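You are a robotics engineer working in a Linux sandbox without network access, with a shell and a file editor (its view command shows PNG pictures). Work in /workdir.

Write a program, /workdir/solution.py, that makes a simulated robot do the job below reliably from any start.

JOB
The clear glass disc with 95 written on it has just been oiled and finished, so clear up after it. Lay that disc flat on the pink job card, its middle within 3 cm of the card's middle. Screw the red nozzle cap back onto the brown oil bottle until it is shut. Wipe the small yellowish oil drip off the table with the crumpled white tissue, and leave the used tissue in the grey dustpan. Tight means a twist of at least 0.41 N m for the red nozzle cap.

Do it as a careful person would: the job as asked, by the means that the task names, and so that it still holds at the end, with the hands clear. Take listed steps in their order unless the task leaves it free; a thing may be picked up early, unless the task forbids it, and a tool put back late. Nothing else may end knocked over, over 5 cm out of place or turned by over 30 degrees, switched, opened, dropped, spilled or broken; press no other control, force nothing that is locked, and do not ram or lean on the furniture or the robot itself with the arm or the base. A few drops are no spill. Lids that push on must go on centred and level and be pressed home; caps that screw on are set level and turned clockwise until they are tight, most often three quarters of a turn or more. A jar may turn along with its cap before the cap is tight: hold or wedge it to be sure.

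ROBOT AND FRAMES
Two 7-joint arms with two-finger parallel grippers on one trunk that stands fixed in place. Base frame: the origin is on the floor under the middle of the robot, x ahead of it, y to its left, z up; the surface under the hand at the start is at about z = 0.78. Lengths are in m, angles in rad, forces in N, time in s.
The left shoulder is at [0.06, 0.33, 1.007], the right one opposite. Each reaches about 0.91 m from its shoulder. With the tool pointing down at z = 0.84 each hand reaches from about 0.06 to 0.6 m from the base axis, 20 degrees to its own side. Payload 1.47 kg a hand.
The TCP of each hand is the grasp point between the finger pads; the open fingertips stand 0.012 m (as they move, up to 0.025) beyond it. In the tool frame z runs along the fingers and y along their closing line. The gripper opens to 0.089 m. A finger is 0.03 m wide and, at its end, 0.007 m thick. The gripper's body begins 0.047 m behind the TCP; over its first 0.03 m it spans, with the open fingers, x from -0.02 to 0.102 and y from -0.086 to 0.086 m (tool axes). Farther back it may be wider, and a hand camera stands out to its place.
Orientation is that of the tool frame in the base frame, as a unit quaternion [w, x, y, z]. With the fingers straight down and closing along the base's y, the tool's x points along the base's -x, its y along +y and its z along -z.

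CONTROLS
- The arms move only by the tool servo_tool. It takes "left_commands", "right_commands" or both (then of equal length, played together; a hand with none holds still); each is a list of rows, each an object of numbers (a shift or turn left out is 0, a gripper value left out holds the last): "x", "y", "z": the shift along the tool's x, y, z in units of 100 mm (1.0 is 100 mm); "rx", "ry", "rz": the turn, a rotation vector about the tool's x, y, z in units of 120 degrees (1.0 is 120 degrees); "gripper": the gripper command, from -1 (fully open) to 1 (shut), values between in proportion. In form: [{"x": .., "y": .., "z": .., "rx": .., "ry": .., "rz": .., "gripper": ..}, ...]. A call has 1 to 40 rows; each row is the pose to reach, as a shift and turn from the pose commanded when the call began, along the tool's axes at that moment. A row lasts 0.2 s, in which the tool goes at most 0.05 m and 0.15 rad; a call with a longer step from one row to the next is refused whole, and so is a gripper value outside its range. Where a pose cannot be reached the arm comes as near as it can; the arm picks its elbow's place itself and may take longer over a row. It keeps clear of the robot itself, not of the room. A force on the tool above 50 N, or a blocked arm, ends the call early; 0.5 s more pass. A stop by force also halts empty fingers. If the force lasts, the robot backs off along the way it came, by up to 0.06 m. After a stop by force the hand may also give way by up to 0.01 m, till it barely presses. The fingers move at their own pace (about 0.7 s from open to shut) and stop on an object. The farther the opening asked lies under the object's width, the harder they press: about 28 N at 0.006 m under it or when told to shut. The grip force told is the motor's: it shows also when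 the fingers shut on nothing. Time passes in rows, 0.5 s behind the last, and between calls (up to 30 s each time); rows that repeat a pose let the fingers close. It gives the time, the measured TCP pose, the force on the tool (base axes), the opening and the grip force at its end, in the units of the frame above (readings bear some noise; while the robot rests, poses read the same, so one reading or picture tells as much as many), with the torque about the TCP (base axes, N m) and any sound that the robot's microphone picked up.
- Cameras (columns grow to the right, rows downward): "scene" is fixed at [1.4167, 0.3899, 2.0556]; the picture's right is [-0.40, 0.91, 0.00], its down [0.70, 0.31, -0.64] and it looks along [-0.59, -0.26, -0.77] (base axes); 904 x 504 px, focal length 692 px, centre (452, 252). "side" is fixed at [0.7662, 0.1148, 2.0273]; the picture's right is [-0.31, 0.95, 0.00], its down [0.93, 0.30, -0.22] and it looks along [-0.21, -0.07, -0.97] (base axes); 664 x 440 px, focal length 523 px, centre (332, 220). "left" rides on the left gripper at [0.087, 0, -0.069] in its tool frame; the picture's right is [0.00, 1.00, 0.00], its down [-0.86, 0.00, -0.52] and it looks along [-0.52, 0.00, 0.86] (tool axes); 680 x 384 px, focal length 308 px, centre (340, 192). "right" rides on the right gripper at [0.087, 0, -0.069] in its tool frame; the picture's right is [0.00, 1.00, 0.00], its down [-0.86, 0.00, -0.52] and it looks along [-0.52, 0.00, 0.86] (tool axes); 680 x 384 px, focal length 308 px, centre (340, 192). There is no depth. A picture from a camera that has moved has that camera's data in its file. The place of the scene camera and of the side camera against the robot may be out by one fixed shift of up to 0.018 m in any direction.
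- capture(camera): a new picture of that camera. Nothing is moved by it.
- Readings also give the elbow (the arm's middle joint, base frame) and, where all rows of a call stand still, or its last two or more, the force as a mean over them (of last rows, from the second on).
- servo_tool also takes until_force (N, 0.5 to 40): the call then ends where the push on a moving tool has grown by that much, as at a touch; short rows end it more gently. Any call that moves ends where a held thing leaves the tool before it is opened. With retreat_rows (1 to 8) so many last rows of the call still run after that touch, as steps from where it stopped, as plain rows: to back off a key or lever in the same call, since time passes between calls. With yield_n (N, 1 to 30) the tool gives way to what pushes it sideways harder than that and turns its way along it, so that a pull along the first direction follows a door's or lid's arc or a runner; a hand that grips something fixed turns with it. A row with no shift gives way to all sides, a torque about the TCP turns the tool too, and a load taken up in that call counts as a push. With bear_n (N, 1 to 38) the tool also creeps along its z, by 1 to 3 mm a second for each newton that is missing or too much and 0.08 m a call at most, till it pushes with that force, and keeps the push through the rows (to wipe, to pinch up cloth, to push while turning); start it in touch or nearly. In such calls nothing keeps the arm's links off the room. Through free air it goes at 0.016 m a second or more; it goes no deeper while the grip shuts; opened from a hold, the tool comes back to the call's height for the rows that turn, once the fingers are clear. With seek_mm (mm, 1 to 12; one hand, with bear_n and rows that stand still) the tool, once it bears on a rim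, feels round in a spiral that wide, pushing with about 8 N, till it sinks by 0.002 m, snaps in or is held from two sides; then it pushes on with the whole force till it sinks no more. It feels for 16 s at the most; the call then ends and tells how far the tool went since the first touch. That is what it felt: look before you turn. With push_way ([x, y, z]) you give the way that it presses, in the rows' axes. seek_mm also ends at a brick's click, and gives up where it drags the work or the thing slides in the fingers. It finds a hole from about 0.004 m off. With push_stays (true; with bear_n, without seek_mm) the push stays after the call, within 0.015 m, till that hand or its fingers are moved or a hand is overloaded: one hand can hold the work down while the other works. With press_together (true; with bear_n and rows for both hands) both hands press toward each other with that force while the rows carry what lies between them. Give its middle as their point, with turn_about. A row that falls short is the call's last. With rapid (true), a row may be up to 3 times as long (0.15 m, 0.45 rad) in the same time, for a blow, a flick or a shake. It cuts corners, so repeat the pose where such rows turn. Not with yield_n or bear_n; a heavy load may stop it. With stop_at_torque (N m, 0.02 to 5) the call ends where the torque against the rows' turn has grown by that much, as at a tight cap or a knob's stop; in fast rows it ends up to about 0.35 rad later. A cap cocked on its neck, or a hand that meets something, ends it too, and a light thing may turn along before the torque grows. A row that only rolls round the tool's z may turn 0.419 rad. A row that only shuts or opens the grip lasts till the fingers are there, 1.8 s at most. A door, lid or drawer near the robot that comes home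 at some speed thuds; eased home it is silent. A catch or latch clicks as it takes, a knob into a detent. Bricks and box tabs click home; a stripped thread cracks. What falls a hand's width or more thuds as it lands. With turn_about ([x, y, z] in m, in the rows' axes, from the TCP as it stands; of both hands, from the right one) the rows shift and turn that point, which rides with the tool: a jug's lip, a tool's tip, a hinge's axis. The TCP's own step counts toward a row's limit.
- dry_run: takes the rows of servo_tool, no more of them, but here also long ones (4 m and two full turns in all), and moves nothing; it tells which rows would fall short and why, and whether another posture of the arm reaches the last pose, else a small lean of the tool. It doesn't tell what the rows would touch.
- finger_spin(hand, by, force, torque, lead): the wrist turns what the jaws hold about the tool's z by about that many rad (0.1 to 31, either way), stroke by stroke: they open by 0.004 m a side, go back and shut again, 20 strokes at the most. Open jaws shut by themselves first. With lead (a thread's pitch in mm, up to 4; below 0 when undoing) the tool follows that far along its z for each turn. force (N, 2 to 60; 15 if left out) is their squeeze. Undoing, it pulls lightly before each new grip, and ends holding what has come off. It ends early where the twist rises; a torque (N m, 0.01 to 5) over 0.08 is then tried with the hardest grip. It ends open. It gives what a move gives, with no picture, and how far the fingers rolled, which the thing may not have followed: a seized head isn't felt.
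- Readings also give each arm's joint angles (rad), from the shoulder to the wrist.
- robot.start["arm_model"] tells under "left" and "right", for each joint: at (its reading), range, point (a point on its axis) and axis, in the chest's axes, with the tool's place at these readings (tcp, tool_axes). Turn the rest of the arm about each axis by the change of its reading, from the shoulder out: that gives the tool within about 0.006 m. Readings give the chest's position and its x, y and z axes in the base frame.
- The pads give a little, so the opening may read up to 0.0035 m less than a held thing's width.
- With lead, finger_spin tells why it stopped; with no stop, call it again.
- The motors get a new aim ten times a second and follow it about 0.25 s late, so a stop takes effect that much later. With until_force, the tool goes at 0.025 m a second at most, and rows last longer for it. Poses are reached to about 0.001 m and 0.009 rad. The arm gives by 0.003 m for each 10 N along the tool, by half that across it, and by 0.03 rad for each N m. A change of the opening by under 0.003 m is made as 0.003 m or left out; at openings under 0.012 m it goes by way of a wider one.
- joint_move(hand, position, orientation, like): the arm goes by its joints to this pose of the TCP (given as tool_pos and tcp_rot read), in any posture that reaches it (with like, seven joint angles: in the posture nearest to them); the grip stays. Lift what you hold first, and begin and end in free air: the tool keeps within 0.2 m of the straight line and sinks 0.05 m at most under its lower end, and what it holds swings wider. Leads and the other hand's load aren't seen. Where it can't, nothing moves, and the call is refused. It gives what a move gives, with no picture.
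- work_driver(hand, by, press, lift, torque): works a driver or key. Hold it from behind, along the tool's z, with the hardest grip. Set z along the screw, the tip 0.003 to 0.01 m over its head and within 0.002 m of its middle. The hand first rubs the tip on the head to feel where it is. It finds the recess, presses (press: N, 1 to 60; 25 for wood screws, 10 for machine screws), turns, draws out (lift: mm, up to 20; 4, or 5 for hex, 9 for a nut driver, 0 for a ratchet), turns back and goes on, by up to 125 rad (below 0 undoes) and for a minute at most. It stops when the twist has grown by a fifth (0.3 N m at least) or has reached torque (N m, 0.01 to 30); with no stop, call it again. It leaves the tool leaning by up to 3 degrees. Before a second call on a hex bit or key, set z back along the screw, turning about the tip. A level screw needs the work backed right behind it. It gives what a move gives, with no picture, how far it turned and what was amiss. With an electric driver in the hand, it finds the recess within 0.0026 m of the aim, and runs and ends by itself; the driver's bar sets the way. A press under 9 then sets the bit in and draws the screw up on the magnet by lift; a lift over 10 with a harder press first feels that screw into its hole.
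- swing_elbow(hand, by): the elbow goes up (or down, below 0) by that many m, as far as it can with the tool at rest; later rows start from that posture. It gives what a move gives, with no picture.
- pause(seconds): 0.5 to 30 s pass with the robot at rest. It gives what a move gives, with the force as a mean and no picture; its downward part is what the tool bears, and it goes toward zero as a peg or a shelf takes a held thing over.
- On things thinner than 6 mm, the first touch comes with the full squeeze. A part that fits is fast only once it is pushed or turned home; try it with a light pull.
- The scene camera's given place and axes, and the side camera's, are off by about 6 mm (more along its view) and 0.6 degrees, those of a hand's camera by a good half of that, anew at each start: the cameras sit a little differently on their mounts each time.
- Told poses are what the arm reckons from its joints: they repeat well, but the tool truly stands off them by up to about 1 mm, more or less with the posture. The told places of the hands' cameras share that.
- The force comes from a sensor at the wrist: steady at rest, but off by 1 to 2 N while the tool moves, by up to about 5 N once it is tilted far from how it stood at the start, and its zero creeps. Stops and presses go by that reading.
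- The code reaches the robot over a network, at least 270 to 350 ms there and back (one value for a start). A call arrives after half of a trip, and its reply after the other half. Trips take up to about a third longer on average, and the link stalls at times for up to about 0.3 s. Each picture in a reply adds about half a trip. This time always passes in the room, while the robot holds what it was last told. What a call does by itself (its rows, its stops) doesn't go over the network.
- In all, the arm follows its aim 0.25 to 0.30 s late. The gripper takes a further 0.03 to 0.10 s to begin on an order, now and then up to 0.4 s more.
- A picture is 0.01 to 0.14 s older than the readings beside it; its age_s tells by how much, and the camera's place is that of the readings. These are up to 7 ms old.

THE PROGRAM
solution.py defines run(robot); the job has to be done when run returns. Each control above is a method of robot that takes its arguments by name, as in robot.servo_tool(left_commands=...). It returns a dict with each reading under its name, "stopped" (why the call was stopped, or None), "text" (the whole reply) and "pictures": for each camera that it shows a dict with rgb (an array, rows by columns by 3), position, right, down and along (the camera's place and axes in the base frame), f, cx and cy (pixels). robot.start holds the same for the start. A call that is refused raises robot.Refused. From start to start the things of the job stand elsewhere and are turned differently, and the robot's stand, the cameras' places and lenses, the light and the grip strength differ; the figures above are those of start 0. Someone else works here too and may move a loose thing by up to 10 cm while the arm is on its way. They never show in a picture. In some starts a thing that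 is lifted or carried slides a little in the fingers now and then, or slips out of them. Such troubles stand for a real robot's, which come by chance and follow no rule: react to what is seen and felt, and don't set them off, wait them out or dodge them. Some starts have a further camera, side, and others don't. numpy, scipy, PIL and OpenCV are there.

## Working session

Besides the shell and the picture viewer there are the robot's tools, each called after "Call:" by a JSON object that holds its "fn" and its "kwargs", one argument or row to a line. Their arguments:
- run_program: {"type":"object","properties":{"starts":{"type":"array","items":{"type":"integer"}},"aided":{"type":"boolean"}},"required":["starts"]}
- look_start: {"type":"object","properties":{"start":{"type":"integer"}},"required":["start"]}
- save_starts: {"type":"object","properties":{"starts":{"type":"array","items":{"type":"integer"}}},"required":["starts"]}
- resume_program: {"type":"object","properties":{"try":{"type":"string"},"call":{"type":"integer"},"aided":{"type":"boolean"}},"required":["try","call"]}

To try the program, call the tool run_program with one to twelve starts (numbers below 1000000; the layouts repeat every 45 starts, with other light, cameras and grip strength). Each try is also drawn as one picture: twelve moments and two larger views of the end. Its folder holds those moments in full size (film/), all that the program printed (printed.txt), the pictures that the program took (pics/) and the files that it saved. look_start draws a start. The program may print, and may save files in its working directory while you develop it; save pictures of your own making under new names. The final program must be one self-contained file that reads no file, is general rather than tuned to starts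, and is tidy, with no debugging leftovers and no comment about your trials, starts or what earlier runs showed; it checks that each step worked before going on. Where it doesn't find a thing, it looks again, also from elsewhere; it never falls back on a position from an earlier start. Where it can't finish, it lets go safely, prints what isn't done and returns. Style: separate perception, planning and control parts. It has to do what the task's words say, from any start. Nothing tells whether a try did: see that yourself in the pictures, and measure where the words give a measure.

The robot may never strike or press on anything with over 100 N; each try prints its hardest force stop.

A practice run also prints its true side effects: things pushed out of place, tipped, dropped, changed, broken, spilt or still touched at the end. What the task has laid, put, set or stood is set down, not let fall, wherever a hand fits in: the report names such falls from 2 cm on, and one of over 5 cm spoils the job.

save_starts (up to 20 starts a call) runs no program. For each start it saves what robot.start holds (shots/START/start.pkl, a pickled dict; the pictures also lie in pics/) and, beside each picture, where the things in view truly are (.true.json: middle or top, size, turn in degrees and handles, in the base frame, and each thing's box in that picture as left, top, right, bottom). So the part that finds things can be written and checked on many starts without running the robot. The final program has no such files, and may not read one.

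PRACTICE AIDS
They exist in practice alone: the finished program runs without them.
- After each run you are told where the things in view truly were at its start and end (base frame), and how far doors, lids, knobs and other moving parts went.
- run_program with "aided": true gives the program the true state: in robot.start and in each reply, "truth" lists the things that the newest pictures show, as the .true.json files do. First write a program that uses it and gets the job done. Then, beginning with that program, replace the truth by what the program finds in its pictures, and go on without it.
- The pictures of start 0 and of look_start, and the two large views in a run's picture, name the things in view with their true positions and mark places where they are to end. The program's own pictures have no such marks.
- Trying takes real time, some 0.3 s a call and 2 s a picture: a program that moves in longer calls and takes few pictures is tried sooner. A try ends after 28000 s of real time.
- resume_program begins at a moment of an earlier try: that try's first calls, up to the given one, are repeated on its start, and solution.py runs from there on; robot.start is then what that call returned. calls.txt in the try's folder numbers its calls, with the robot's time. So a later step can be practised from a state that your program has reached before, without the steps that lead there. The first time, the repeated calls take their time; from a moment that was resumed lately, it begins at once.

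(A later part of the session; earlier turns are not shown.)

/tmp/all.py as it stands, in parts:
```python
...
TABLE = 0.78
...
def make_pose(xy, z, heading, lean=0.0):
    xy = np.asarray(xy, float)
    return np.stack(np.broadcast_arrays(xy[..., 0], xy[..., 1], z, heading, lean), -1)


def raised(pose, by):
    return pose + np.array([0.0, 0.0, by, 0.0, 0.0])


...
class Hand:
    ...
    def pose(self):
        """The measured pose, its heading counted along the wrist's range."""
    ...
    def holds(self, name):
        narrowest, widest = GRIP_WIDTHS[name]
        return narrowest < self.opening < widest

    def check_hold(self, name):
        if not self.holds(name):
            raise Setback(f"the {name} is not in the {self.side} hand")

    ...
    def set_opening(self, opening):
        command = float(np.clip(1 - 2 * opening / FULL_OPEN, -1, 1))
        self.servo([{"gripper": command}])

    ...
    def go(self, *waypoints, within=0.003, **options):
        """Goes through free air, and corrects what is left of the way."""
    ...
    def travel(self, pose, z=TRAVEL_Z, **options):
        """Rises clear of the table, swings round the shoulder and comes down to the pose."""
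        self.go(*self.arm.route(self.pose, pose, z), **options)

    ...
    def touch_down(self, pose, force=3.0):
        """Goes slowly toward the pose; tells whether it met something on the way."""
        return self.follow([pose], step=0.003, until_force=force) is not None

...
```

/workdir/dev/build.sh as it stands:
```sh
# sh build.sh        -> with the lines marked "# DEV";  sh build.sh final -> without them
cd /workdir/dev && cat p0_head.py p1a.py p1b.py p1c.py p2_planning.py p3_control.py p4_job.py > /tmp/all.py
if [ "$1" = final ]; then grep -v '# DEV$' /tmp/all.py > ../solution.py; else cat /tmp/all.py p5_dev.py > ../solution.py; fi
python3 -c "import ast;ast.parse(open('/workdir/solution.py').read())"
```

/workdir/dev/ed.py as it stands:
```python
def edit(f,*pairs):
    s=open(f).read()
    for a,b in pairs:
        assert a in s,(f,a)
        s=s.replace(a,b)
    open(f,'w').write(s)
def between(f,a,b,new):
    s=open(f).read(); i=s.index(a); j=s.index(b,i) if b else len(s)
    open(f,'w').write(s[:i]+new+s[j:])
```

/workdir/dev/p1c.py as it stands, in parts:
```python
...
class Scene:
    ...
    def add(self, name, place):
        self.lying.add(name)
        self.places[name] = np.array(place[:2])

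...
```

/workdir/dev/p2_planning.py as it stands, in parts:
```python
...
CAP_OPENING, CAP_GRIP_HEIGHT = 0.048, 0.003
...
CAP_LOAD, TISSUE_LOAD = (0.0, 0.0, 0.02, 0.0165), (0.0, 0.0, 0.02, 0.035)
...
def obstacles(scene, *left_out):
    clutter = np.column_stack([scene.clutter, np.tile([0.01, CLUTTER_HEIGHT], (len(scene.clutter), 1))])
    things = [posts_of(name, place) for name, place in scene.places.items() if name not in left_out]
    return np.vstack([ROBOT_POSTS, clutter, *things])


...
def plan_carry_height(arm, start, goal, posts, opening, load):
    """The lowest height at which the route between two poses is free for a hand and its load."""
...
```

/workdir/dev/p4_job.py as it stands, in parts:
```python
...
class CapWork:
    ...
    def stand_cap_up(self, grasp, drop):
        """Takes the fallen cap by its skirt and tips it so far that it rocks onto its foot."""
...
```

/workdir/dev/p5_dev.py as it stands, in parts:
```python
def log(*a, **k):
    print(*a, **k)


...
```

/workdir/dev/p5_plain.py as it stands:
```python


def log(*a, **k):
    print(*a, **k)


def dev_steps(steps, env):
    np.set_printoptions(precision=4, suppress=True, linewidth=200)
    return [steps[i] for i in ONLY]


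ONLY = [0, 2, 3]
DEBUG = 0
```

Call:
{"fn": "run_program", "kwargs": {
  "starts": [3,5,9,16]
}}

```text
start 3: the program ran to its end; ended at 263 s after 105 calls; force stops 0; side effects: none; picture: runs/026_start3/film.png
truly, at the start (base frame, m): seamed glass disc middle [0.385, 0.275, 0.782], turned -21.0 degrees; job card middle [0.409, 0.462, 0.781], turned -54.0 degrees; oil bottle middle [0.464, 0.119, 0.834], turned 72.0 degrees; crumpled tissue middle [0.484, -0.3, 0.796], its own corners [[0.455, -0.275, 0.78], [0.461, -0.329, 0.792], [0.506, -0.32, 0.78], [0.51, -0.29, 0.79]], 26% lying open; dustpan top [0.864, -0.098, 0.786], turned 15.0 degrees; red nozzle cap middle [0.49, 0.29, 0.802], turned -90.0 degrees; curled sandpaper middle [0.571, -0.132, 0.801], its own corners [[0.608, -0.157, 0.83], [0.533, -0.11, 0.83], [0.542, -0.094, 0.81], [0.618, -0.14, 0.809]], 36% lying open; paint marker middle [0.71, 0.61, 0.789], turned -15.0 degrees
truly, at the end (base frame, m): seamed glass disc middle [0.385, 0.275, 0.782], turned -21.0 degrees; job card middle [0.409, 0.462, 0.781], turned -54.0 degrees; oil bottle middle [0.462, 0.119, 0.834], turned 75.0 degrees; crumpled tissue middle [0.484, -0.3, 0.796], its own corners [[0.455, -0.275, 0.78], [0.461, -0.329, 0.792], [0.506, -0.32, 0.78], [0.51, -0.29, 0.79]], 26% lying open; dustpan top [0.864, -0.098, 0.786], turned 15.0 degrees; half grindstone middle [0.601, -0.585, 0.796], turned -90.0 degrees; blue bottle cap middle [0.438, -0.91, 0.953], turned -70.0 degrees
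topple 4 [ 0.4962  0.2884  0.8099 -0.0951 -0.6109] [0.4697 0.2849 0.8077 0.2049 1.0472]
up 0.81 fallen 0.87 [0.4834 0.2875 3.3745]
righting [0.4694 0.2842 0.8088 0.2329 0.9599] [ 0.4968  0.2861  0.8079 -0.1    -0.6109]
Setback: the left hand did not get there: stopped in row 5 (left hand): the arm was blocked (arm near the robot's body); the commanded pose is now the measured one.
moved cap [0.47   0.2829] [0.4937 0.2931]
up 0.66 fallen 0.82 [0.4926 0.2923 3.4274]
righting [0.4789 0.2883 0.8088 0.2858 0.9599] [ 0.506   0.2912  0.8079 -0.0868 -0.6109]
moved cap [0.5057 0.2904] [0.493  0.2912]
up 0.94 fallen 0.79 [0.4922 0.2911 0.0332]
cap height 0.1081; cap height 0.0994; seated off [-0.1433  1.639 ]
spin the twist at the wrist rose to 4.485; tight True 28.0
cap height 0.0969; All done.

start 5: the program ran to its end; ended at 235 s after 92 calls; force stops 0; side effects: none; picture: runs/026_start5/film.png
truly, at the start (base frame, m): seamed glass disc middle [0.328, 0.063, 0.782], turned 159.0 degrees; job card middle [0.356, 0.454, 0.781], turned -15.0 degrees; oil bottle middle [0.593, 0.063, 0.834], turned -82.0 degrees; crumpled tissue middle [0.484, -0.35, 0.796], its own corners [[0.455, -0.325, 0.78], [0.461, -0.379, 0.792], [0.506, -0.37, 0.78], [0.51, -0.34, 0.79]], 26% lying open; dustpan top [0.885, -0.205, 0.785], turned -57.0 degrees; red nozzle cap middle [0.49, 0.24, 0.802], turned -90.0 degrees; curled sandpaper middle [0.571, -0.182, 0.801], its own corners [[0.608, -0.207, 0.83], [0.533, -0.16, 0.83], [0.542, -0.144, 0.81], [0.617, -0.19, 0.809]], 36% lying open
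truly, at the end (base frame, m): seamed glass disc middle [0.328, 0.063, 0.782], turned 159.0 degrees; job card middle [0.356, 0.454, 0.781], turned -15.0 degrees; oil bottle middle [0.592, 0.061, 0.834], turned -94.0 degrees; crumpled tissue middle [0.484, -0.35, 0.796], its own corners [[0.455, -0.325, 0.78], [0.461, -0.379, 0.792], [0.506, -0.37, 0.78], [0.51, -0.34, 0.79]], 26% lying open; dustpan top [0.885, -0.205, 0.785], turned -57.0 degrees; half grindstone middle [0.601, -0.635, 0.796], turned -90.0 degrees
topple 3 [ 0.4799  0.2417  0.8078 -0.2073  0.9599] [ 0.4874  0.2531  0.8109  1.6927 -0.6109]
up 0.72 fallen 0.83 [0.4868 0.2381 1.6869]
righting [ 0.4856  0.2481  0.8109  1.6869 -0.6109] [ 0.4714  0.2514  0.8047 -0.712   1.0472]
moved cap [0.4712 0.2504] [0.4796 0.2409]
up 0.95 fallen 0.78 [0.481  0.2404 3.0817]
cap height 0.0974; seated off [-0.6875 -0.562 ]
spin the twist at the wrist rose to 4.73; tight True 27.6
cap height 0.0951; All done.

start 9: the program ran to its end; ended at 228 s after 92 calls; force stops 0; side effects: none; picture: runs/026_start9/film.png
truly, at the start (base frame, m): seamed glass disc middle [0.251, 0.098, 0.782], turned 83.0 degrees; job card middle [0.345, 0.287, 0.781], turned -55.0 degrees; oil bottle middle [0.492, 0.18, 0.834], turned 90.0 degrees; crumpled tissue middle [0.484, -0.3, 0.796], its own corners [[0.455, -0.275, 0.78], [0.461, -0.329, 0.792], [0.506, -0.32, 0.78], [0.51, -0.29, 0.79]], 26% lying open; dustpan top [0.909, -0.117, 0.785], turned 118.0 degrees; red nozzle cap middle [0.49, 0.29, 0.802], turned -90.0 degrees; curled sandpaper middle [0.571, -0.132, 0.801], its own corners [[0.608, -0.157, 0.83], [0.533, -0.11, 0.83], [0.542, -0.094, 0.81], [0.618, -0.14, 0.809]], 36% lying open
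truly, at the end (base frame, m): seamed glass disc middle [0.251, 0.098, 0.782], turned 83.0 degrees; job card middle [0.345, 0.287, 0.781], turned -55.0 degrees; oil bottle middle [0.492, 0.179, 0.834], turned 90.0 degrees; crumpled tissue middle [0.484, -0.3, 0.796], its own corners [[0.455, -0.275, 0.78], [0.461, -0.329, 0.792], [0.506, -0.32, 0.78], [0.51, -0.29, 0.79]], 26% lying open; dustpan top [0.909, -0.117, 0.785], turned 118.0 degrees; half grindstone middle [0.601, -0.585, 0.796], turned -90.0 degrees; blue bottle cap middle [0.438, -0.91, 0.953], turned -70.0 degrees; red nozzle cap middle [0.492, 0.179, 0.898], turned 85.0 degrees
survey misses {'card'}
topple 3 [ 0.4802  0.2896  0.8078 -0.0957  0.9599] [ 0.4865  0.3019  0.8109  1.8043 -0.6109]
up 0.70 fallen 0.82 [0.4908 0.2851 1.7991]
righting [ 0.4886  0.2949  0.8109  1.7991 -0.6109] [ 0.4741  0.2967  0.8047 -0.6037  1.0472]
moved cap [0.4737 0.2972] [0.4875 0.2868]
up 0.94 fallen 0.79 [0.4879 0.2856 1.8949]
cap height 0.0973; seated off [0.5561 0.7135]
spin the twist at the wrist rose to 4.398; tight True 27.9
cap height 0.0945; All done.

start 16: the program ran to its end; ended at 235 s after 92 calls; force stops 0; side effects: none; picture: runs/026_start16/film.png
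truly, at the start (base frame, m): seamed glass disc middle [0.409, 0.055, 0.782], turned 58.0 degrees; job card middle [0.325, 0.336, 0.781], turned -172.0 degrees; oil bottle middle [0.554, 0.237, 0.834], turned 134.0 degrees; crumpled tissue middle [0.484, -0.25, 0.796], its own corners [[0.455, -0.225, 0.78], [0.461, -0.279, 0.792], [0.506, -0.27, 0.78], [0.51, -0.24, 0.79]], 26% lying open; dustpan top [0.827, -0.171, 0.785], turned -113.0 degrees; curled sandpaper middle [0.571, -0.082, 0.801], its own corners [[0.608, -0.107, 0.83], [0.533, -0.06, 0.83], [0.542, -0.044, 0.81], [0.618, -0.09, 0.809]], 36% lying open; red nozzle cap middle [0.49, 0.34, 0.802], turned -90.0 degrees
truly, at the end (base frame, m): seamed glass disc middle [0.409, 0.055, 0.782], turned 58.0 degrees; job card middle [0.325, 0.336, 0.781], turned -172.0 degrees; oil bottle middle [0.553, 0.239, 0.834], turned 136.0 degrees; crumpled tissue middle [0.484, -0.25, 0.796], its own corners [[0.455, -0.225, 0.78], [0.461, -0.279, 0.792], [0.506, -0.27, 0.78], [0.51, -0.24, 0.79]], 26% lying open; dustpan top [0.827, -0.171, 0.785], turned -113.0 degrees; blue bottle cap middle [0.438, -0.86, 0.953], turned -70.0 degrees; half grindstone middle [0.601, -0.535, 0.796], turned -90.0 degrees; red nozzle cap middle [0.553, 0.239, 0.898], turned -56.0 degrees; water bottle middle [0.438, -0.86, 0.869], turned -70.0 degrees
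topple 3 [0.4819 0.3391 0.8078 0.0214 0.9599] [ 0.4867  0.352   0.8109  1.9214 -0.6109]
up 0.78 fallen 0.89 [0.4909 0.3394 1.9098]
righting [ 0.4876  0.3488  0.8109  1.9098 -0.6109] [ 0.5082  0.3841  0.8047 -0.4785  1.0472]
up 0.95 fallen 0.79 [0.5189 0.3812 3.8251]
cap height 0.1072; cap height 0.0978; seated off [-1.9794  3.1836]
spin the twist at the wrist rose to 4.346; tight True 27.9
cap height 0.0957; All done.
```

```bash
cd /workdir/dev; cp p5_dev.py p5_topple.py; cp p5_plain.py p5_dev.py; sed -i 's/^ONLY = .*/ONLY = range(7)/' p5_dev.py; cat > /tmp/e.py <<'E'
from ed import *
between('p4_job.py','    def stand_cap_up','    def put_bottle_back','''    def stand_cap_up(self, grasp, drop):
        """Takes the fallen cap by its skirt and tips it so far that it rocks onto its foot."""
        hand, above = self.hand, raised(drop, 0.025)
        z = plan_carry_height(hand.arm, grasp, above, obstacles(self.scene, "cap"), 0.033, CAP_LOAD)
        log('righting', grasp, drop, z)  # DEV
        hand.set_opening(CAP_OPENING)
        hand.travel(make_pose(grasp[:2], TABLE + 0.12, grasp[3]))
        hand.go(raised(grasp, 0.04), until_force=8.0)
        hand.touch_down(grasp)
        hand.set_opening(0.0)
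        try:
            hand.check_hold("cap")
            hand.travel(above, z=z, step=0.025)
        finally:
            if hand.holds("cap"):
                hand.touch_down(raised(hand.pose, drop[2] - 0.005 - hand.pose[2]))
            self.scene.add("cap", hand.pose)
            hand.set_opening(CAP_OPENING)
            hand.go(raised(hand.pose, 0.05), make_pose(hand.pose[:2], TABLE + 0.14, hand.pose[3]), within=0.01)

''')
E
PYTHONPATH=. python3 /tmp/e.py; cp p5_topple.py p5_dev.py; sh build.sh
```

```text
(no output)
```

Call:
{"fn": "run_program", "kwargs": {
  "starts": [3,13,23]
}}

```text
start 3: the program ran to its end; ended at 234 s after 93 calls; force stops 0; side effects: none; picture: runs/027_start3/film.png
truly, at the start (base frame, m): seamed glass disc middle [0.385, 0.275, 0.782], turned -21.0 degrees; job card middle [0.409, 0.462, 0.781], turned -54.0 degrees; oil bottle middle [0.464, 0.119, 0.834], turned 72.0 degrees; crumpled tissue middle [0.484, -0.3, 0.796], its own corners [[0.455, -0.275, 0.78], [0.461, -0.329, 0.792], [0.506, -0.32, 0.78], [0.51, -0.29, 0.79]], 26% lying open; dustpan top [0.864, -0.098, 0.786], turned 15.0 degrees; red nozzle cap middle [0.49, 0.29, 0.802], turned -90.0 degrees; curled sandpaper middle [0.571, -0.132, 0.801], its own corners [[0.608, -0.157, 0.83], [0.533, -0.11, 0.83], [0.542, -0.094, 0.81], [0.618, -0.14, 0.809]], 36% lying open; paint marker middle [0.71, 0.61, 0.789], turned -15.0 degrees
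truly, at the end (base frame, m): seamed glass disc middle [0.385, 0.275, 0.782], turned -21.0 degrees; job card middle [0.409, 0.462, 0.781], turned -54.0 degrees; oil bottle middle [0.463, 0.118, 0.834], turned 75.0 degrees; crumpled tissue middle [0.484, -0.3, 0.796], its own corners [[0.455, -0.275, 0.78], [0.461, -0.329, 0.792], [0.506, -0.32, 0.78], [0.51, -0.29, 0.79]], 26% lying open; dustpan top [0.864, -0.098, 0.786], turned 15.0 degrees; half grindstone middle [0.601, -0.585, 0.796], turned -90.0 degrees; blue bottle cap middle [0.438, -0.91, 0.953], turned -70.0 degrees
topple 4 [ 0.4963  0.2882  0.8099 -0.0955 -0.6109] [0.4698 0.2847 0.8077 0.2045 1.0472]
up 0.80 fallen 0.87 [0.4829 0.2863 3.3621]
righting [0.4689 0.2831 0.8088 0.2205 0.9599] [ 0.4963  0.2849  0.8079 -0.103  -0.6109] 0.832853719586057
up 0.95 fallen 0.79 [0.4931 0.2832 1.8982]
cap height 0.0993; seated off [0.0559 0.2751]
spin the twist at the wrist rose to 4.503; tight True 27.9
cap height 0.0967; All done.

start 13: the program ran to its end; ended at 219 s after 89 calls; force stops 0; side effects: none; picture: runs/027_start13/film.png
truly, at the start (base frame, m): seamed glass disc middle [0.423, -0.099, 0.782], turned 175.0 degrees; job card middle [0.381, 0.305, 0.781], turned -61.0 degrees; oil bottle middle [0.63, 0.182, 0.834], turned -117.0 degrees; crumpled tissue middle [0.484, -0.35, 0.796], its own corners [[0.455, -0.325, 0.78], [0.461, -0.379, 0.792], [0.506, -0.37, 0.78], [0.51, -0.34, 0.79]], 26% lying open; dustpan top [0.774, -0.137, 0.786], turned 87.0 degrees; red nozzle cap middle [0.49, 0.24, 0.802], turned -90.0 degrees; curled sandpaper middle [0.571, -0.182, 0.801], its own corners [[0.608, -0.207, 0.83], [0.533, -0.16, 0.83], [0.542, -0.144, 0.81],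 [0.617, -0.19, 0.809]], 36% lying open
truly, at the end (base frame, m): seamed glass disc middle [0.423, -0.099, 0.782], turned 175.0 degrees; job card middle [0.381, 0.305, 0.781], turned -61.0 degrees; oil bottle middle [0.629, 0.181, 0.834], turned -119.0 degrees; crumpled tissue middle [0.484, -0.35, 0.796], its own corners [[0.455, -0.325, 0.78], [0.461, -0.379, 0.792], [0.506, -0.37, 0.78], [0.51, -0.34, 0.79]], 26% lying open; dustpan top [0.774, -0.137, 0.786], turned 87.0 degrees; half grindstone middle [0.601, -0.635, 0.796], turned -90.0 degrees
topple 0 [ 0.4916  0.2345  0.8099 -1.1031 -0.6109] [ 0.47    0.2484  0.8077 -0.4059  1.0472]
up 0.80 fallen 0.88 [0.4824 0.2423 2.7199]
righting [ 0.4693  0.2482  0.8088 -0.4217  0.9599] [ 0.4953  0.2962  0.8079  0.2955 -0.6109] 0.832853719586057
up 0.95 fallen 0.79 [0.4909 0.2944 2.4833]
cap height 0.1089; cap height 0.0997; seated off [-1.3726 -2.4713]
spin the twist at the wrist rose to 4.259; tight True 27.7
cap height 0.0967; All done.

start 23: the program ran to its end; ended at 223 s after 88 calls; force stops 0; side effects: none; picture: runs/027_start23/film.png
truly, at the start (base frame, m): seamed glass disc middle [0.379, -0.029, 0.782], turned 44.0 degrees; job card middle [0.332, 0.305, 0.781], turned 131.0 degrees; oil bottle middle [0.441, 0.123, 0.834], turned -80.0 degrees; crumpled tissue middle [0.484, -0.35, 0.796], its own corners [[0.455, -0.325, 0.78], [0.461, -0.379, 0.792], [0.506, -0.37, 0.78], [0.51, -0.34, 0.79]], 26% lying open; dustpan top [0.823, -0.2, 0.785], turned 70.0 degrees; red nozzle cap middle [0.49, 0.24, 0.802], turned -90.0 degrees; curled sandpaper middle [0.571, -0.182, 0.801], its own corners [[0.608, -0.207, 0.83], [0.533, -0.16, 0.83], [0.542, -0.144, 0.81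], [0.618, -0.19, 0.809]], 36% lying open
truly, at the end (base frame, m): seamed glass disc middle [0.379, -0.029, 0.782], turned 44.0 degrees; job card middle [0.332, 0.305, 0.781], turned 131.0 degrees; oil bottle middle [0.437, 0.123, 0.834], turned -75.0 degrees; crumpled tissue middle [0.484, -0.35, 0.796], its own corners [[0.455, -0.325, 0.78], [0.461, -0.379, 0.792], [0.506, -0.37, 0.78], [0.51, -0.34, 0.79]], 26% lying open; dustpan top [0.823, -0.2, 0.785], turned 70.0 degrees; half grindstone middle [0.601, -0.635, 0.796], turned -90.0 degrees
topple 0 [ 0.4974  0.2408  0.8099 -0.2012 -0.6109] [ 0.4722  0.25    0.8077 -0.4012  1.0472]
Setback: the left hand did not get there: stopped in row 9 (left hand): the held thing left the tool; the commanded pose is now the measured one.
topple 0 [ 0.5069  0.2405  0.8099 -0.1977 -0.6109] [ 0.4805  0.2458  0.8077 -0.1977  1.0472]
moved cap [0.5005 0.2418] [0.4877 0.2476]
up 0.95 fallen 0.79 [0.4889 0.2471 2.5109]
cap height 0.1071; cap height 0.0976; seated off [-2.2435 -2.402 ]
spin the twist at the wrist rose to 4.52; tight True 26.8
cap height 0.0942; All done.
```

```bash
cd /workdir/dev; cp p5_plain.py p5_dev.py; sed -i 's/^ONLY = .*/ONLY = range(7)/' p5_dev.py; sh build.sh
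```

```text
(no output)
```

Call:
{"fn": "run_program", "kwargs": {
  "starts": [126,131,139,142,153,154,156,157,160,163,169,172]
}}

```text
start 126: the program ran to its end; ended at 347 s after 142 calls; force stops 0; side effects: none; picture: runs/028_start126/film.png
truly, at the start (base frame, m): seamed glass disc middle [0.288, 0.039, 0.782], turned -177.0 degrees; job card middle [0.281, 0.398, 0.781], turned -143.0 degrees; oil bottle middle [0.516, 0.42, 0.834], turned -139.0 degrees; crumpled tissue middle [0.484, -0.25, 0.796], its own corners [[0.455, -0.225, 0.78], [0.461, -0.279, 0.792], [0.506, -0.27, 0.78], [0.51, -0.24, 0.79]], 26% lying open; dustpan top [0.803, -0.168, 0.785], turned 176.0 degrees; red nozzle cap middle [0.49, 0.34, 0.802], turned -90.0 degrees; curled sandpaper middle [0.571, -0.082, 0.801], its own corners [[0.608, -0.107, 0.83], [0.533, -0.06, 0.83], [0.542, -0.044, 0.81], [0.618, -0.09, 0.809]], 36% lying open
truly, at the end (base frame, m): seamed glass disc middle [0.282, 0.398, 0.785], turned -178.0 degrees; job card middle [0.281, 0.398, 0.781], turned -143.0 degrees; oil bottle middle [0.521, 0.42, 0.834], turned -149.0 degrees; crumpled tissue middle [0.805, -0.162, 0.789], its own corners [[0.779, -0.139, 0.79], [0.785, -0.176, 0.785], [0.821, -0.163, 0.787], [0.819, -0.15, 0.789]], 16% lying open; dustpan top [0.803, -0.168, 0.785], turned 176.0 degrees; red nozzle cap middle [0.521, 0.42, 0.898], turned 62.0 degrees; blue bottle cap middle [0.438, -0.86, 0.953], turned -70.0 degrees; half grindstone middle [0.601, -0.535, 0.796], turned -90.0 degrees; water bottle middle [0.438, -0.86, 0.869], turned -70.0 degrees
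disc off card 0.0002
cap height 0.1068; cap height 0.0975; seated off [ 0.2372 -2.4893]
spin the twist at the wrist rose to 4.573; tight True 27.9
cap height 0.0933; tissue grip 0.0029
oil left (0.0, array([ 0.33 , -0.102]))
search used tissue
found used tissue [ 0.8038 -0.1611]
in pan -0.060626577258894955
disc off card 0.0003
All done.

start 131: the program ran to its end; ended at 1148 s after 309 calls; force stops 0; side effects: none; picture: runs/028_start131/film.png
truly, at the start (base frame, m): seamed glass disc middle [0.35, -0.017, 0.782], turned -49.0 degrees; job card middle [0.368, 0.177, 0.781], turned 1.0 degrees; oil bottle middle [0.393, 0.284, 0.834], turned 177.0 degrees; crumpled tissue middle [0.484, -0.35, 0.796], its own corners [[0.455, -0.325, 0.78], [0.461, -0.379, 0.792], [0.506, -0.37, 0.78], [0.51, -0.34, 0.79]], 26% lying open; dustpan top [0.963, -0.203, 0.785], turned -76.0 degrees; curled sandpaper middle [0.571, -0.182, 0.801], its own corners [[0.608, -0.207, 0.83], [0.533, -0.16, 0.83], [0.542, -0.144, 0.81], [0.617, -0.19, 0.809]], 36% lying open; red nozzle cap middle [0.49, 0.24, 0.802], turned -90.0 degrees
truly, at the end (base frame, m): seamed glass disc middle [0.371, 0.177, 0.785], turned -48.0 degrees; job card middle [0.368, 0.177, 0.781], turned 1.0 degrees; oil bottle middle [0.421, 0.303, 0.834], turned 169.0 degrees; crumpled tissue middle [0.484, -0.35, 0.796], its own corners [[0.455, -0.325, 0.78], [0.461, -0.379, 0.792], [0.506, -0.37, 0.78], [0.51, -0.34, 0.79]], 26% lying open; dustpan top [0.963, -0.203, 0.785], turned -76.0 degrees; red nozzle cap middle [0.421, 0.303, 0.9], turned -161.0 degrees; half grindstone middle [0.601, -0.635, 0.796], turned -90.0 degrees
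disc off card 0.0030
cap height 0.1072; cap height 0.0964; seated off [-1.8763  0.3727]
spin the twist at the wrist rose to 4.555; tight True 28.0
cap height 0.0909; Setback: the cap is not down on the bottle.
cap height 0.0944; spin the twist at the wrist rose to 0.017; tight True 27.8
spin None -0.524; cap height 0.0953; spin the twist at the wrist rose to 0.175; tight True 27.9
spin None -0.681; cap height 0.0934; spin the twist at the wrist rose to 0.524; tight True 27.9
spin None -1.03; cap height 0.0891; cap height 0.0896; cap height 0.0899; cap height 0.0911; spin the twist at the wrist rose to 0.698; tight True 27.7
spin None -1.204; cap height 0.0860; cap height 0.0860; cap height 0.0860; cap height 0.0860; Setback: the cap did not drop onto the neck.
cap height 0.0949; spin the twist at the wrist rose to 0.698; tight True 27.5
spin None -1.204; cap height 0.0860; cap height 0.0860; cap height 0.0860; cap height 0.0860; Setback: the cap did not drop onto the neck.
cap height 0.0950; spin the twist at the wrist rose to 1.501; tight True 28.2
spin None -2.007; cap height 0.0964; spin the twist at the wrist rose to 1.868; tight True 27.3
spin None -2.374; cap height 0.0979; spin the twist at the wrist rose to 1.92; tight True 28.2
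spin None -2.426; cap height 0.0978; spin the twist at the wrist rose to 2.339; tight True 28.4
spin None -2.845; cap height 0.1023; Setback: the cap does not get tight.
cap height 0.0961; spin the twist at the wrist rose to 2.339; tight True 27.6
spin None -2.845; cap height 0.0860; cap height 0.0860; cap height 0.0860; cap height 0.0860; Setback: the cap did not drop onto the neck.
cap height 0.0960; spin the twist at the wrist rose to 2.74; tight True 28.4
spin None -3.246; cap height 0.0860; cap height 0.0860; cap height 0.0860; cap height 0.0860; Setback: the cap did not drop onto the neck.
Not done: screw the cap onto the bottle; put the bottle back in its place; wipe the drip up; leave the tissue in the dustpan; see that the disc is still on the card.

start 139: the program ran to its end; ended at 293 s after 111 calls; force stops 0; side effects: none; picture: runs/028_start139/film.png
truly, at the start (base frame, m): seamed glass disc middle [0.299, 0.152, 0.782], turned 49.0 degrees; job card middle [0.239, 0.444, 0.781], turned 179.0 degrees; oil bottle middle [0.589, 0.054, 0.834], turned 28.0 degrees; crumpled tissue middle [0.484, -0.35, 0.796], its own corners [[0.455, -0.325, 0.78], [0.461, -0.379, 0.792], [0.506, -0.37, 0.78], [0.51, -0.34, 0.79]], 26% lying open; dustpan top [0.938, -0.236, 0.785], turned -8.0 degrees; red nozzle cap middle [0.49, 0.24, 0.802], turned -90.0 degrees; curled sandpaper middle [0.571, -0.182, 0.801], its own corners [[0.608, -0.207, 0.83], [0.533, -0.16, 0.83], [0.542, -0.144, 0.81], [0.617, -0.19, 0.809]], 36% lying open
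truly, at the end (base frame, m): seamed glass disc middle [0.238, 0.443, 0.785], turned 48.0 degrees; job card middle [0.239, 0.444, 0.781], turned 179.0 degrees; oil bottle middle [0.588, 0.054, 0.834], turned 33.0 degrees; crumpled tissue middle [0.931, -0.227, 0.79], its own corners [[0.901, -0.213, 0.784], [0.92, -0.24, 0.784], [0.95, -0.245, 0.789], [0.942, -0.216, 0.788]], 13% lying open; dustpan top [0.938, -0.236, 0.785], turned -8.0 degrees; half grindstone middle [0.601, -0.635, 0.796], turned -90.0 degrees
truly, parts that move: tape hook slides from 0 (shut) to 46 (open) mm: -0 at the start, -0 to -0 on the way, -0 at the end
disc off card 0.0018
cap height 0.1068; cap height 0.0976; seated off [0.3175 1.21  ]
spin the twist at the wrist rose to 4.398; tight True 27.7
cap height 0.0957; tissue grip 0.0026
oil left (0.0, array([ 0.329, -0.2  ]))
moved used tissue [ 0.8992 -0.2287] [ 0.9289 -0.2218]
in pan -0.051059118377942386
disc off card 0.0021
All done.

start 142: the program ran to its end; ended at 277 s after 108 calls; force stops 0; side effects: none; picture: runs/028_start142/film.png
truly, at the start (base frame, m): seamed glass disc middle [0.366, -0.017, 0.782], turned -78.0 degrees; job card middle [0.298, 0.206, 0.781], turned -11.0 degrees; oil bottle middle [0.506, 0.072, 0.834], turned 59.0 degrees; crumpled tissue middle [0.484, -0.3, 0.796], its own corners [[0.455, -0.275, 0.78], [0.461, -0.329, 0.792], [0.506, -0.32, 0.78], [0.51, -0.29, 0.79]], 26% lying open; dustpan top [0.895, -0.188, 0.785], turned -164.0 degrees; red nozzle cap middle [0.49, 0.29, 0.802], turned -90.0 degrees; curled sandpaper middle [0.571, -0.132, 0.801], its own corners [[0.608, -0.157, 0.83], [0.533, -0.11, 0.83], [0.542, -0.094, 0.81], [0.618, -0.14,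 0.809]], 36% lying open
truly, at the end (base frame, m): seamed glass disc middle [0.301, 0.206, 0.785], turned -75.0 degrees; job card middle [0.298, 0.206, 0.781], turned -11.0 degrees; oil bottle middle [0.504, 0.072, 0.834], turned 64.0 degrees; crumpled tissue middle [0.884, -0.182, 0.79], its own corners [[0.851, -0.166, 0.792], [0.88, -0.207, 0.784], [0.914, -0.194, 0.79], [0.896, -0.169, 0.791]], 18% lying open; dustpan top [0.895, -0.188, 0.785], turned -164.0 degrees; half grindstone middle [0.601, -0.585, 0.796], turned -90.0 degrees; blue bottle cap middle [0.438, -0.91, 0.953], turned -70.0 degrees
truly, parts that move: tape hook slides from 0 (shut) to 46 (open) mm: -0 at the start, -0 to -0 on the way, -0 at the end
disc off card 0.0032
cap height 0.0977; seated off [-0.4235 -0.6927]
spin the twist at the wrist rose to 4.311; tight True 27.8
cap height 0.0945; tissue grip 0.0027
oil left (0.0, array([ 0.328, -0.15 ]))
in pan -0.05710244648826972
disc off card 0.0032
All done.

start 153: the program ran to its end; ended at 293 s after 110 calls; force stops 0; side effects: none; picture: runs/028_start153/film.png
truly, at the start (base frame, m): seamed glass disc middle [0.313, 0.136, 0.782], turned 164.0 degrees; job card middle [0.394, 0.534, 0.781], turned -107.0 degrees; oil bottle middle [0.587, 0.191, 0.834], turned 14.0 degrees; crumpled tissue middle [0.484, -0.25, 0.796], its own corners [[0.455, -0.225, 0.78], [0.461, -0.279, 0.792], [0.506, -0.27, 0.78], [0.51, -0.24, 0.79]], 26% lying open; dustpan top [0.938, -0.113, 0.785], turned 42.0 degrees; red nozzle cap middle [0.49, 0.34, 0.802], turned -90.0 degrees; curled sandpaper middle [0.571, -0.082, 0.801], its own corners [[0.608, -0.107, 0.83], [0.533, -0.06, 0.83], [0.542, -0.044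, 0.81], [0.618, -0.09, 0.809]], 36% lying open
truly, at the end (base frame, m): seamed glass disc middle [0.396, 0.532, 0.785], turned 165.0 degrees; job card middle [0.394, 0.534, 0.781], turned -107.0 degrees; oil bottle middle [0.587, 0.19, 0.834], turned 14.0 degrees; crumpled tissue middle [0.906, -0.075, 0.79], its own corners [[0.879, -0.052, 0.789], [0.894, -0.096, 0.784], [0.924, -0.077, 0.79], [0.92, -0.064, 0.793]], 16% lying open; dustpan top [0.938, -0.113, 0.785], turned 42.0 degrees; blue bottle cap middle [0.438, -0.86, 0.953], turned -70.0 degrees; half grindstone middle [0.601, -0.535, 0.796], turned -90.0 degrees; water bottle middle [0.438, -0.86, 0.869], turned -70.0 degrees
disc off card 0.0022
cap height 0.1080; cap height 0.0972; seated off [-2.0338 -1.3092]
spin the twist at the wrist rose to 4.538; tight True 28.1
cap height 0.0952; tissue grip 0.0029
oil left (0.0, array([ 0.329, -0.1  ]))
moved used tissue [ 0.8791 -0.0845] [ 0.9029 -0.0699]
in pan -0.03769898223757943
disc off card 0.0023
All done.

start 154: the program ran to its end; ended at 312 s after 120 calls; force stops 0; side effects: none; picture: runs/028_start154/film.png
truly, at the start (base frame, m): seamed glass disc middle [0.412, 0.2, 0.782], turned 82.0 degrees; job card middle [0.266, 0.553, 0.781], turned 33.0 degrees; oil bottle middle [0.69, 0.184, 0.834], turned -42.0 degrees; crumpled tissue middle [0.484, -0.25, 0.796], its own corners [[0.455, -0.225, 0.78], [0.461, -0.279, 0.792], [0.506, -0.27, 0.78], [0.51, -0.24, 0.79]], 26% lying open; dustpan top [0.829, -0.164, 0.785], turned -120.0 degrees; red nozzle cap middle [0.49, 0.34, 0.802], turned -90.0 degrees; curled sandpaper middle [0.571, -0.082, 0.801], its own corners [[0.608, -0.107, 0.83], [0.533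, -0.06, 0.83], [0.542, -0.044, 0.81], [0.618, -0.09, 0.809]], 36% lying open
truly, at the end (base frame, m): seamed glass disc middle [0.269, 0.554, 0.785], turned 82.0 degrees; job card middle [0.266, 0.553, 0.781], turned 33.0 degrees; oil bottle middle [0.688, 0.184, 0.834], turned -51.0 degrees; crumpled tissue middle [0.827, -0.163, 0.788], its own corners [[0.793, -0.157, 0.792], [0.812, -0.184, 0.787], [0.847, -0.164, 0.786], [0.835, -0.148, 0.785]], 15% lying open; dustpan top [0.829, -0.164, 0.785], turned -120.0 degrees; blue bottle cap middle [0.438, -0.86, 0.953], turned -70.0 degrees; half grindstone middle [0.601, -0.535, 0.796], turned -90.0 degrees; water bottle middle [0.438, -0.86, 0.869], turned -70.0 degrees
disc off card 0.0031
cap height 0.1079; cap height 0.0982; seated off [-1.014   1.8459]
spin the twist at the wrist rose to 4.52; tight True 27.7
cap height 0.0945; tissue grip 0.0029
oil left (0.0, array([ 0.329, -0.1  ]))
search used tissue
found used tissue [ 0.8217 -0.1606]
in pan -0.062253980917635315
disc off card 0.0031
All done.

start 156: the program ran to its end; ended at 307 s after 118 calls; force stops 0; side effects: none; picture: runs/028_start156/film.png
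truly, at the start (base frame, m): seamed glass disc middle [0.355, -0.005, 0.782], turned -126.0 degrees; job card middle [0.292, 0.189, 0.781], turned 79.0 degrees; oil bottle middle [0.473, 0.006, 0.834], turned 64.0 degrees; crumpled tissue middle [0.484, -0.35, 0.796], its own corners [[0.455, -0.325, 0.78], [0.461, -0.379, 0.792], [0.506, -0.37, 0.78], [0.51, -0.34, 0.79]], 26% lying open; dustpan top [0.875, -0.243, 0.785], turned 177.0 degrees; red nozzle cap middle [0.49, 0.24, 0.802], turned -90.0 degrees; curled sandpaper middle [0.571, -0.182, 0.801], its own corners [[0.608, -0.207, 0.83], [0.533, -0.16, 0.83], [0.542, -0.144, 0.81], [0.617, -0.19, 0.809]], 36% lying open
truly, at the end (base frame, m): seamed glass disc middle [0.294, 0.188, 0.785], turned -125.0 degrees; job card middle [0.292, 0.189, 0.781], turned 79.0 degrees; oil bottle middle [0.473, 0.008, 0.834], turned 67.0 degrees; crumpled tissue middle [0.85, -0.265, 0.789], its own corners [[0.815, -0.254, 0.788], [0.839, -0.281, 0.785], [0.869, -0.269, 0.79], [0.859, -0.252, 0.785]], 14% lying open; dustpan top [0.875, -0.243, 0.785], turned 177.0 degrees; half grindstone middle [0.601, -0.635, 0.796], turned -90.0 degrees
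truly, parts that move: tape hook slides from 0 (shut) to 46 (open) mm: -0 at the start, -0 to -0 on the way, -0 at the end
disc off card 0.0024
cap height 0.1076; cap height 0.0980; seated off [-0.1365  2.2138]
spin the twist at the wrist rose to 4.294; tight True 27.7
cap height 0.0958; tissue grip 0.0032
oil left (0.0, array([ 0.329, -0.2  ]))
search used tissue
found used tissue [ 1.1095 -0.5667]
in pan 0.21626384441019705
Setback: the tissue does not lie in the dustpan.
Setback: there is no room to take the used tissue.
Setback: there is no room to take the used tissue.
Setback: there is no room to take the used tissue.
Setback: there is no room to take the used tissue.
Setback: there is no room to take the used tissue.
Not done: leave the tissue in the dustpan; see that the disc is still on the card.

start 157: the program ran to its end; ended at 671 s after 217 calls; force stops 0; side effects: tissue is still touched; picture: runs/028_start157/film.png
truly, at the start (base frame, m): seamed glass disc middle [0.388, 0.333, 0.782], turned -52.0 degrees; job card middle [0.432, 0.115, 0.781], turned -98.0 degrees; oil bottle middle [0.495, -0.026, 0.834], turned 164.0 degrees; crumpled tissue middle [0.484, -0.3, 0.796], its own corners [[0.455, -0.275, 0.78], [0.461, -0.329, 0.792], [0.506, -0.32, 0.78], [0.51, -0.29, 0.79]], 26% lying open; dustpan top [0.852, -0.222, 0.785], turned -84.0 degrees; curled sandpaper middle [0.571, -0.132, 0.801], its own corners [[0.608, -0.157, 0.83], [0.533, -0.11, 0.83], [0.542, -0.094, 0.81], [0.618, -0.14, 0.809]], 36% lying open; red nozzle cap middle [0.49, 0.29, 0.802], turned -90.0 degrees
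truly, at the end (base frame, m): seamed glass disc middle [0.434, 0.115, 0.785], turned -52.0 degrees; job card middle [0.432, 0.115, 0.781], turned -98.0 degrees; oil bottle middle [0.493, -0.025, 0.834], turned 155.0 degrees; crumpled tissue middle [0.31, -0.518, 1.048], its own corners [[0.282, -0.513, 1.031], [0.315, -0.54, 1.035], [0.335, -0.518, 1.05], [0.322, -0.502, 1.054]], 15% lying open; dustpan top [0.852, -0.222, 0.785], turned -84.0 degrees; half grindstone middle [0.601, -0.585, 0.796], turned -90.0 degrees
survey misses {'pan'}
disc off card 0.0020
cap height 0.0978; seated off [-0.4836 -0.0739]
spin the twist at the wrist rose to 4.765; tight True 28.0
cap height 0.0947; tissue grip 0.0023
oil left (0.0, array([ 0.327, -0.15 ]))
search pan
Setback: the pan is nowhere to be seen.
search pan
Setback: the pan is nowhere to be seen.
search pan
Setback: the pan is nowhere to be seen.
search pan
Setback: the pan is nowhere to be seen.
search pan
Setback: the pan is nowhere to be seen.
search pan
Setback: the pan is nowhere to be seen.
Not done: leave the tissue in the dustpan; see that the disc is still on the card.

start 160: the program ran to its end; ended at 277 s after 110 calls; force stops 0; side effects: none; picture: runs/028_start160/film.png
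truly, at the start (base frame, m): seamed glass disc middle [0.286, 0.059, 0.782], turned 118.0 degrees; job card middle [0.263, 0.33, 0.781], turned -111.0 degrees; oil bottle middle [0.649, 0.187, 0.834], turned -72.0 degrees; crumpled tissue middle [0.484, -0.3, 0.796], its own corners [[0.455, -0.275, 0.78], [0.461, -0.329, 0.792], [0.506, -0.32, 0.78], [0.51, -0.29, 0.79]], 26% lying open; dustpan top [0.978, -0.142, 0.785], turned 94.0 degrees; curled sandpaper middle [0.571, -0.132, 0.801], its own corners [[0.608, -0.157, 0.83], [0.533, -0.11, 0.83], [0.542, -0.094, 0.81], [0.618, -0.14, 0.809]], 36% lying open; red nozzle cap middle [0.49, 0.29, 0.802], turned -90.0 degrees
truly, at the end (base frame, m): seamed glass disc middle [0.263, 0.329, 0.785], turned 117.0 degrees; job card middle [0.263, 0.33, 0.781], turned -111.0 degrees; oil bottle middle [0.646, 0.185, 0.834], turned -89.0 degrees; crumpled tissue middle [0.936, -0.139, 0.788], its own corners [[0.906, -0.119, 0.791], [0.922, -0.16, 0.791], [0.96, -0.153, 0.789], [0.948, -0.127, 0.786]], 18% lying open; dustpan top [0.978, -0.142, 0.785], turned 94.0 degrees; half grindstone middle [0.601, -0.585, 0.796], turned -90.0 degrees; blue bottle cap middle [0.438, -0.91, 0.953], turned -70.0 degrees
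disc off card 0.0008
cap height 0.1000; seated off [0.5111 0.0863]
spin the twist at the wrist rose to 4.643; tight True 27.8
cap height 0.0963; tissue grip 0.0024
oil left (0.0, array([ 0.329, -0.151]))
moved used tissue [ 0.9087 -0.1489] [ 0.9311 -0.1365]
in pan -0.04771659359156094
disc off card 0.0014
All done.

start 163: the program ran to its end; ended at 299 s after 117 calls; force stops 0; side effects: none; picture: runs/028_start163/film.png
truly, at the start (base frame, m): seamed glass disc middle [0.325, 0.018, 0.782], turned -135.0 degrees; job card middle [0.379, 0.251, 0.781], turned -40.0 degrees; oil bottle middle [0.612, 0.045, 0.834], turned -43.0 degrees; crumpled tissue middle [0.484, -0.3, 0.796], its own corners [[0.455, -0.275, 0.78], [0.461, -0.329, 0.792], [0.506, -0.32, 0.78], [0.51, -0.29, 0.79]], 26% lying open; dustpan top [0.947, -0.215, 0.785], turned -104.0 degrees; curled sandpaper middle [0.571, -0.132, 0.801], its own corners [[0.608, -0.157, 0.83], [0.533, -0.11, 0.83], [0.542, -0.094, 0.81], [0.618, -0.14, 0.809]], 36% lying open; red nozzle cap middle [0.49, 0.29, 0.802], turned -90.0 degrees
truly, at the end (base frame, m): seamed glass disc middle [0.381, 0.249, 0.785], turned -135.0 degrees; job card middle [0.379, 0.251, 0.781], turned -40.0 degrees; oil bottle middle [0.61, 0.045, 0.834], turned -56.0 degrees; crumpled tissue middle [0.929, -0.229, 0.792], its own corners [[0.904, -0.203, 0.789], [0.917, -0.243, 0.785], [0.943, -0.229, 0.792], [0.944, -0.22, 0.793]], 16% lying open; dustpan top [0.947, -0.215, 0.785], turned -104.0 degrees; half grindstone middle [0.601, -0.585, 0.796], turned -90.0 degrees; blue bottle cap middle [0.438, -0.91, 0.953], turned -70.0 degrees
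truly, parts that move: tape hook slides from 0 (shut) to 46 (open) mm: -0 at the start, -0 to -0 on the way, -0 at the end
disc off card 0.0028
cap height 0.1079; cap height 0.0984; seated off [-1.3531  2.6814]
spin the twist at the wrist rose to 4.398; tight True 27.4
cap height 0.0954; tissue grip 0.0027
oil left (0.0, array([ 0.329, -0.15 ]))
moved used tissue [ 0.9009 -0.2343] [ 0.9262 -0.2236]
search pan
found pan [ 0.948  -0.2185  4.4594]
in pan -0.05509201892824492
disc off card 0.0028
All done.

start 169: the program ran to its end; ended at 354 s after 144 calls; force stops 0; side effects: none; picture: runs/028_start169/film.png
truly, at the start (base frame, m): seamed glass disc middle [0.424, 0.256, 0.782], turned 149.0 degrees; job card middle [0.289, 0.351, 0.781], turned -128.0 degrees; oil bottle middle [0.67, 0.341, 0.834], turned -43.0 degrees; crumpled tissue middle [0.534, -0.25, 0.796], its own corners [[0.505, -0.225, 0.78], [0.511, -0.279, 0.792], [0.556, -0.27, 0.78], [0.56, -0.24, 0.79]], 26% lying open; dustpan top [0.926, -0.108, 0.785], turned -172.0 degrees; red nozzle cap middle [0.54, 0.34, 0.802], turned -90.0 degrees; curled sandpaper middle [0.621, -0.082, 0.801], its own corners [[0.658, -0.107, 0.83], [0.583, -0.06, 0.83], [0.592, -0.044, 0.81], [0.668, -0.09, 0.809]], 36% lying open
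truly, at the end (base frame, m): seamed glass disc middle [0.29, 0.351, 0.785], turned 148.0 degrees; job card middle [0.289, 0.351, 0.781], turned -128.0 degrees; oil bottle middle [0.671, 0.341, 0.834], turned -46.0 degrees; crumpled tissue middle [0.907, -0.102, 0.789], its own corners [[0.875, -0.087, 0.79], [0.89, -0.12, 0.788], [0.929, -0.114, 0.787], [0.92, -0.089, 0.79]], 16% lying open; dustpan top [0.926, -0.108, 0.785], turned -172.0 degrees; half grindstone middle [0.651, -0.535, 0.796], turned -90.0 degrees
disc off card 0.0010
cap height 0.1075; cap height 0.0984; seated off [-0.5253  3.1121]
spin the twist at the wrist rose to 4.241; tight True 28.0
cap height 0.0953; tissue grip 0.0027
oil left (0.0, array([ 0.3815, -0.1005]))
moved used tissue [ 0.881  -0.1162] [ 0.904  -0.1008]
in pan -0.048376307157387395
disc off card 0.0011
All done.

start 172: the program ran to its end; ended at 470 s after 203 calls; force stops 0; side effects: none; picture: runs/028_start172/film.png
truly, at the start (base frame, m): seamed glass disc middle [0.242, 0.09, 0.782], turned -149.0 degrees; job card middle [0.404, 0.337, 0.781], turned 36.0 degrees; oil bottle middle [0.722, 0.131, 0.834], turned -119.0 degrees; crumpled tissue middle [0.484, -0.35, 0.796], its own corners [[0.455, -0.325, 0.78], [0.461, -0.379, 0.792], [0.506, -0.37, 0.78], [0.51, -0.34, 0.79]], 26% lying open; dustpan top [0.925, -0.177, 0.785], turned 17.0 degrees; curled sandpaper middle [0.571, -0.182, 0.801], its own corners [[0.608, -0.207, 0.83], [0.533, -0.16, 0.83], [0.542, -0.144, 0.81], [0.617, -0.19, 0.809]], 36% lying open; red nozzle cap middle [0.49, 0.24, 0.802], turned -90.0 degrees
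truly, at the end (base frame, m): seamed glass disc middle [0.405, 0.335, 0.785], turned -149.0 degrees; job card middle [0.404, 0.337, 0.781], turned 36.0 degrees; oil bottle middle [0.722, 0.167, 0.834], turned -120.0 degrees; crumpled tissue middle [0.484, -0.35, 0.796], its own corners [[0.455, -0.325, 0.78], [0.461, -0.379, 0.792], [0.506, -0.37, 0.78], [0.51, -0.34, 0.79]], 26% lying open; dustpan top [0.925, -0.177, 0.785], turned 17.0 degrees; half grindstone middle [0.601, -0.635, 0.796], turned -90.0 degrees; red nozzle cap middle [0.49, 0.24, 0.802], turned -90.0 degrees
disc off card 0.0023
Setback: the left hand did not get there: it fell short.
Setback: the left hand did not get there: it fell short.
Setback: the left hand did not get there: it fell short.
Setback: the left hand did not get there: it fell short.
Setback: the left hand did not get there: it fell short.
Setback: the left hand did not get there: it fell short.
Not done: screw the cap onto the bottle; put the bottle back in its place; wipe the drip up; leave the tissue in the dustpan; see that the disc is still on the card.
```

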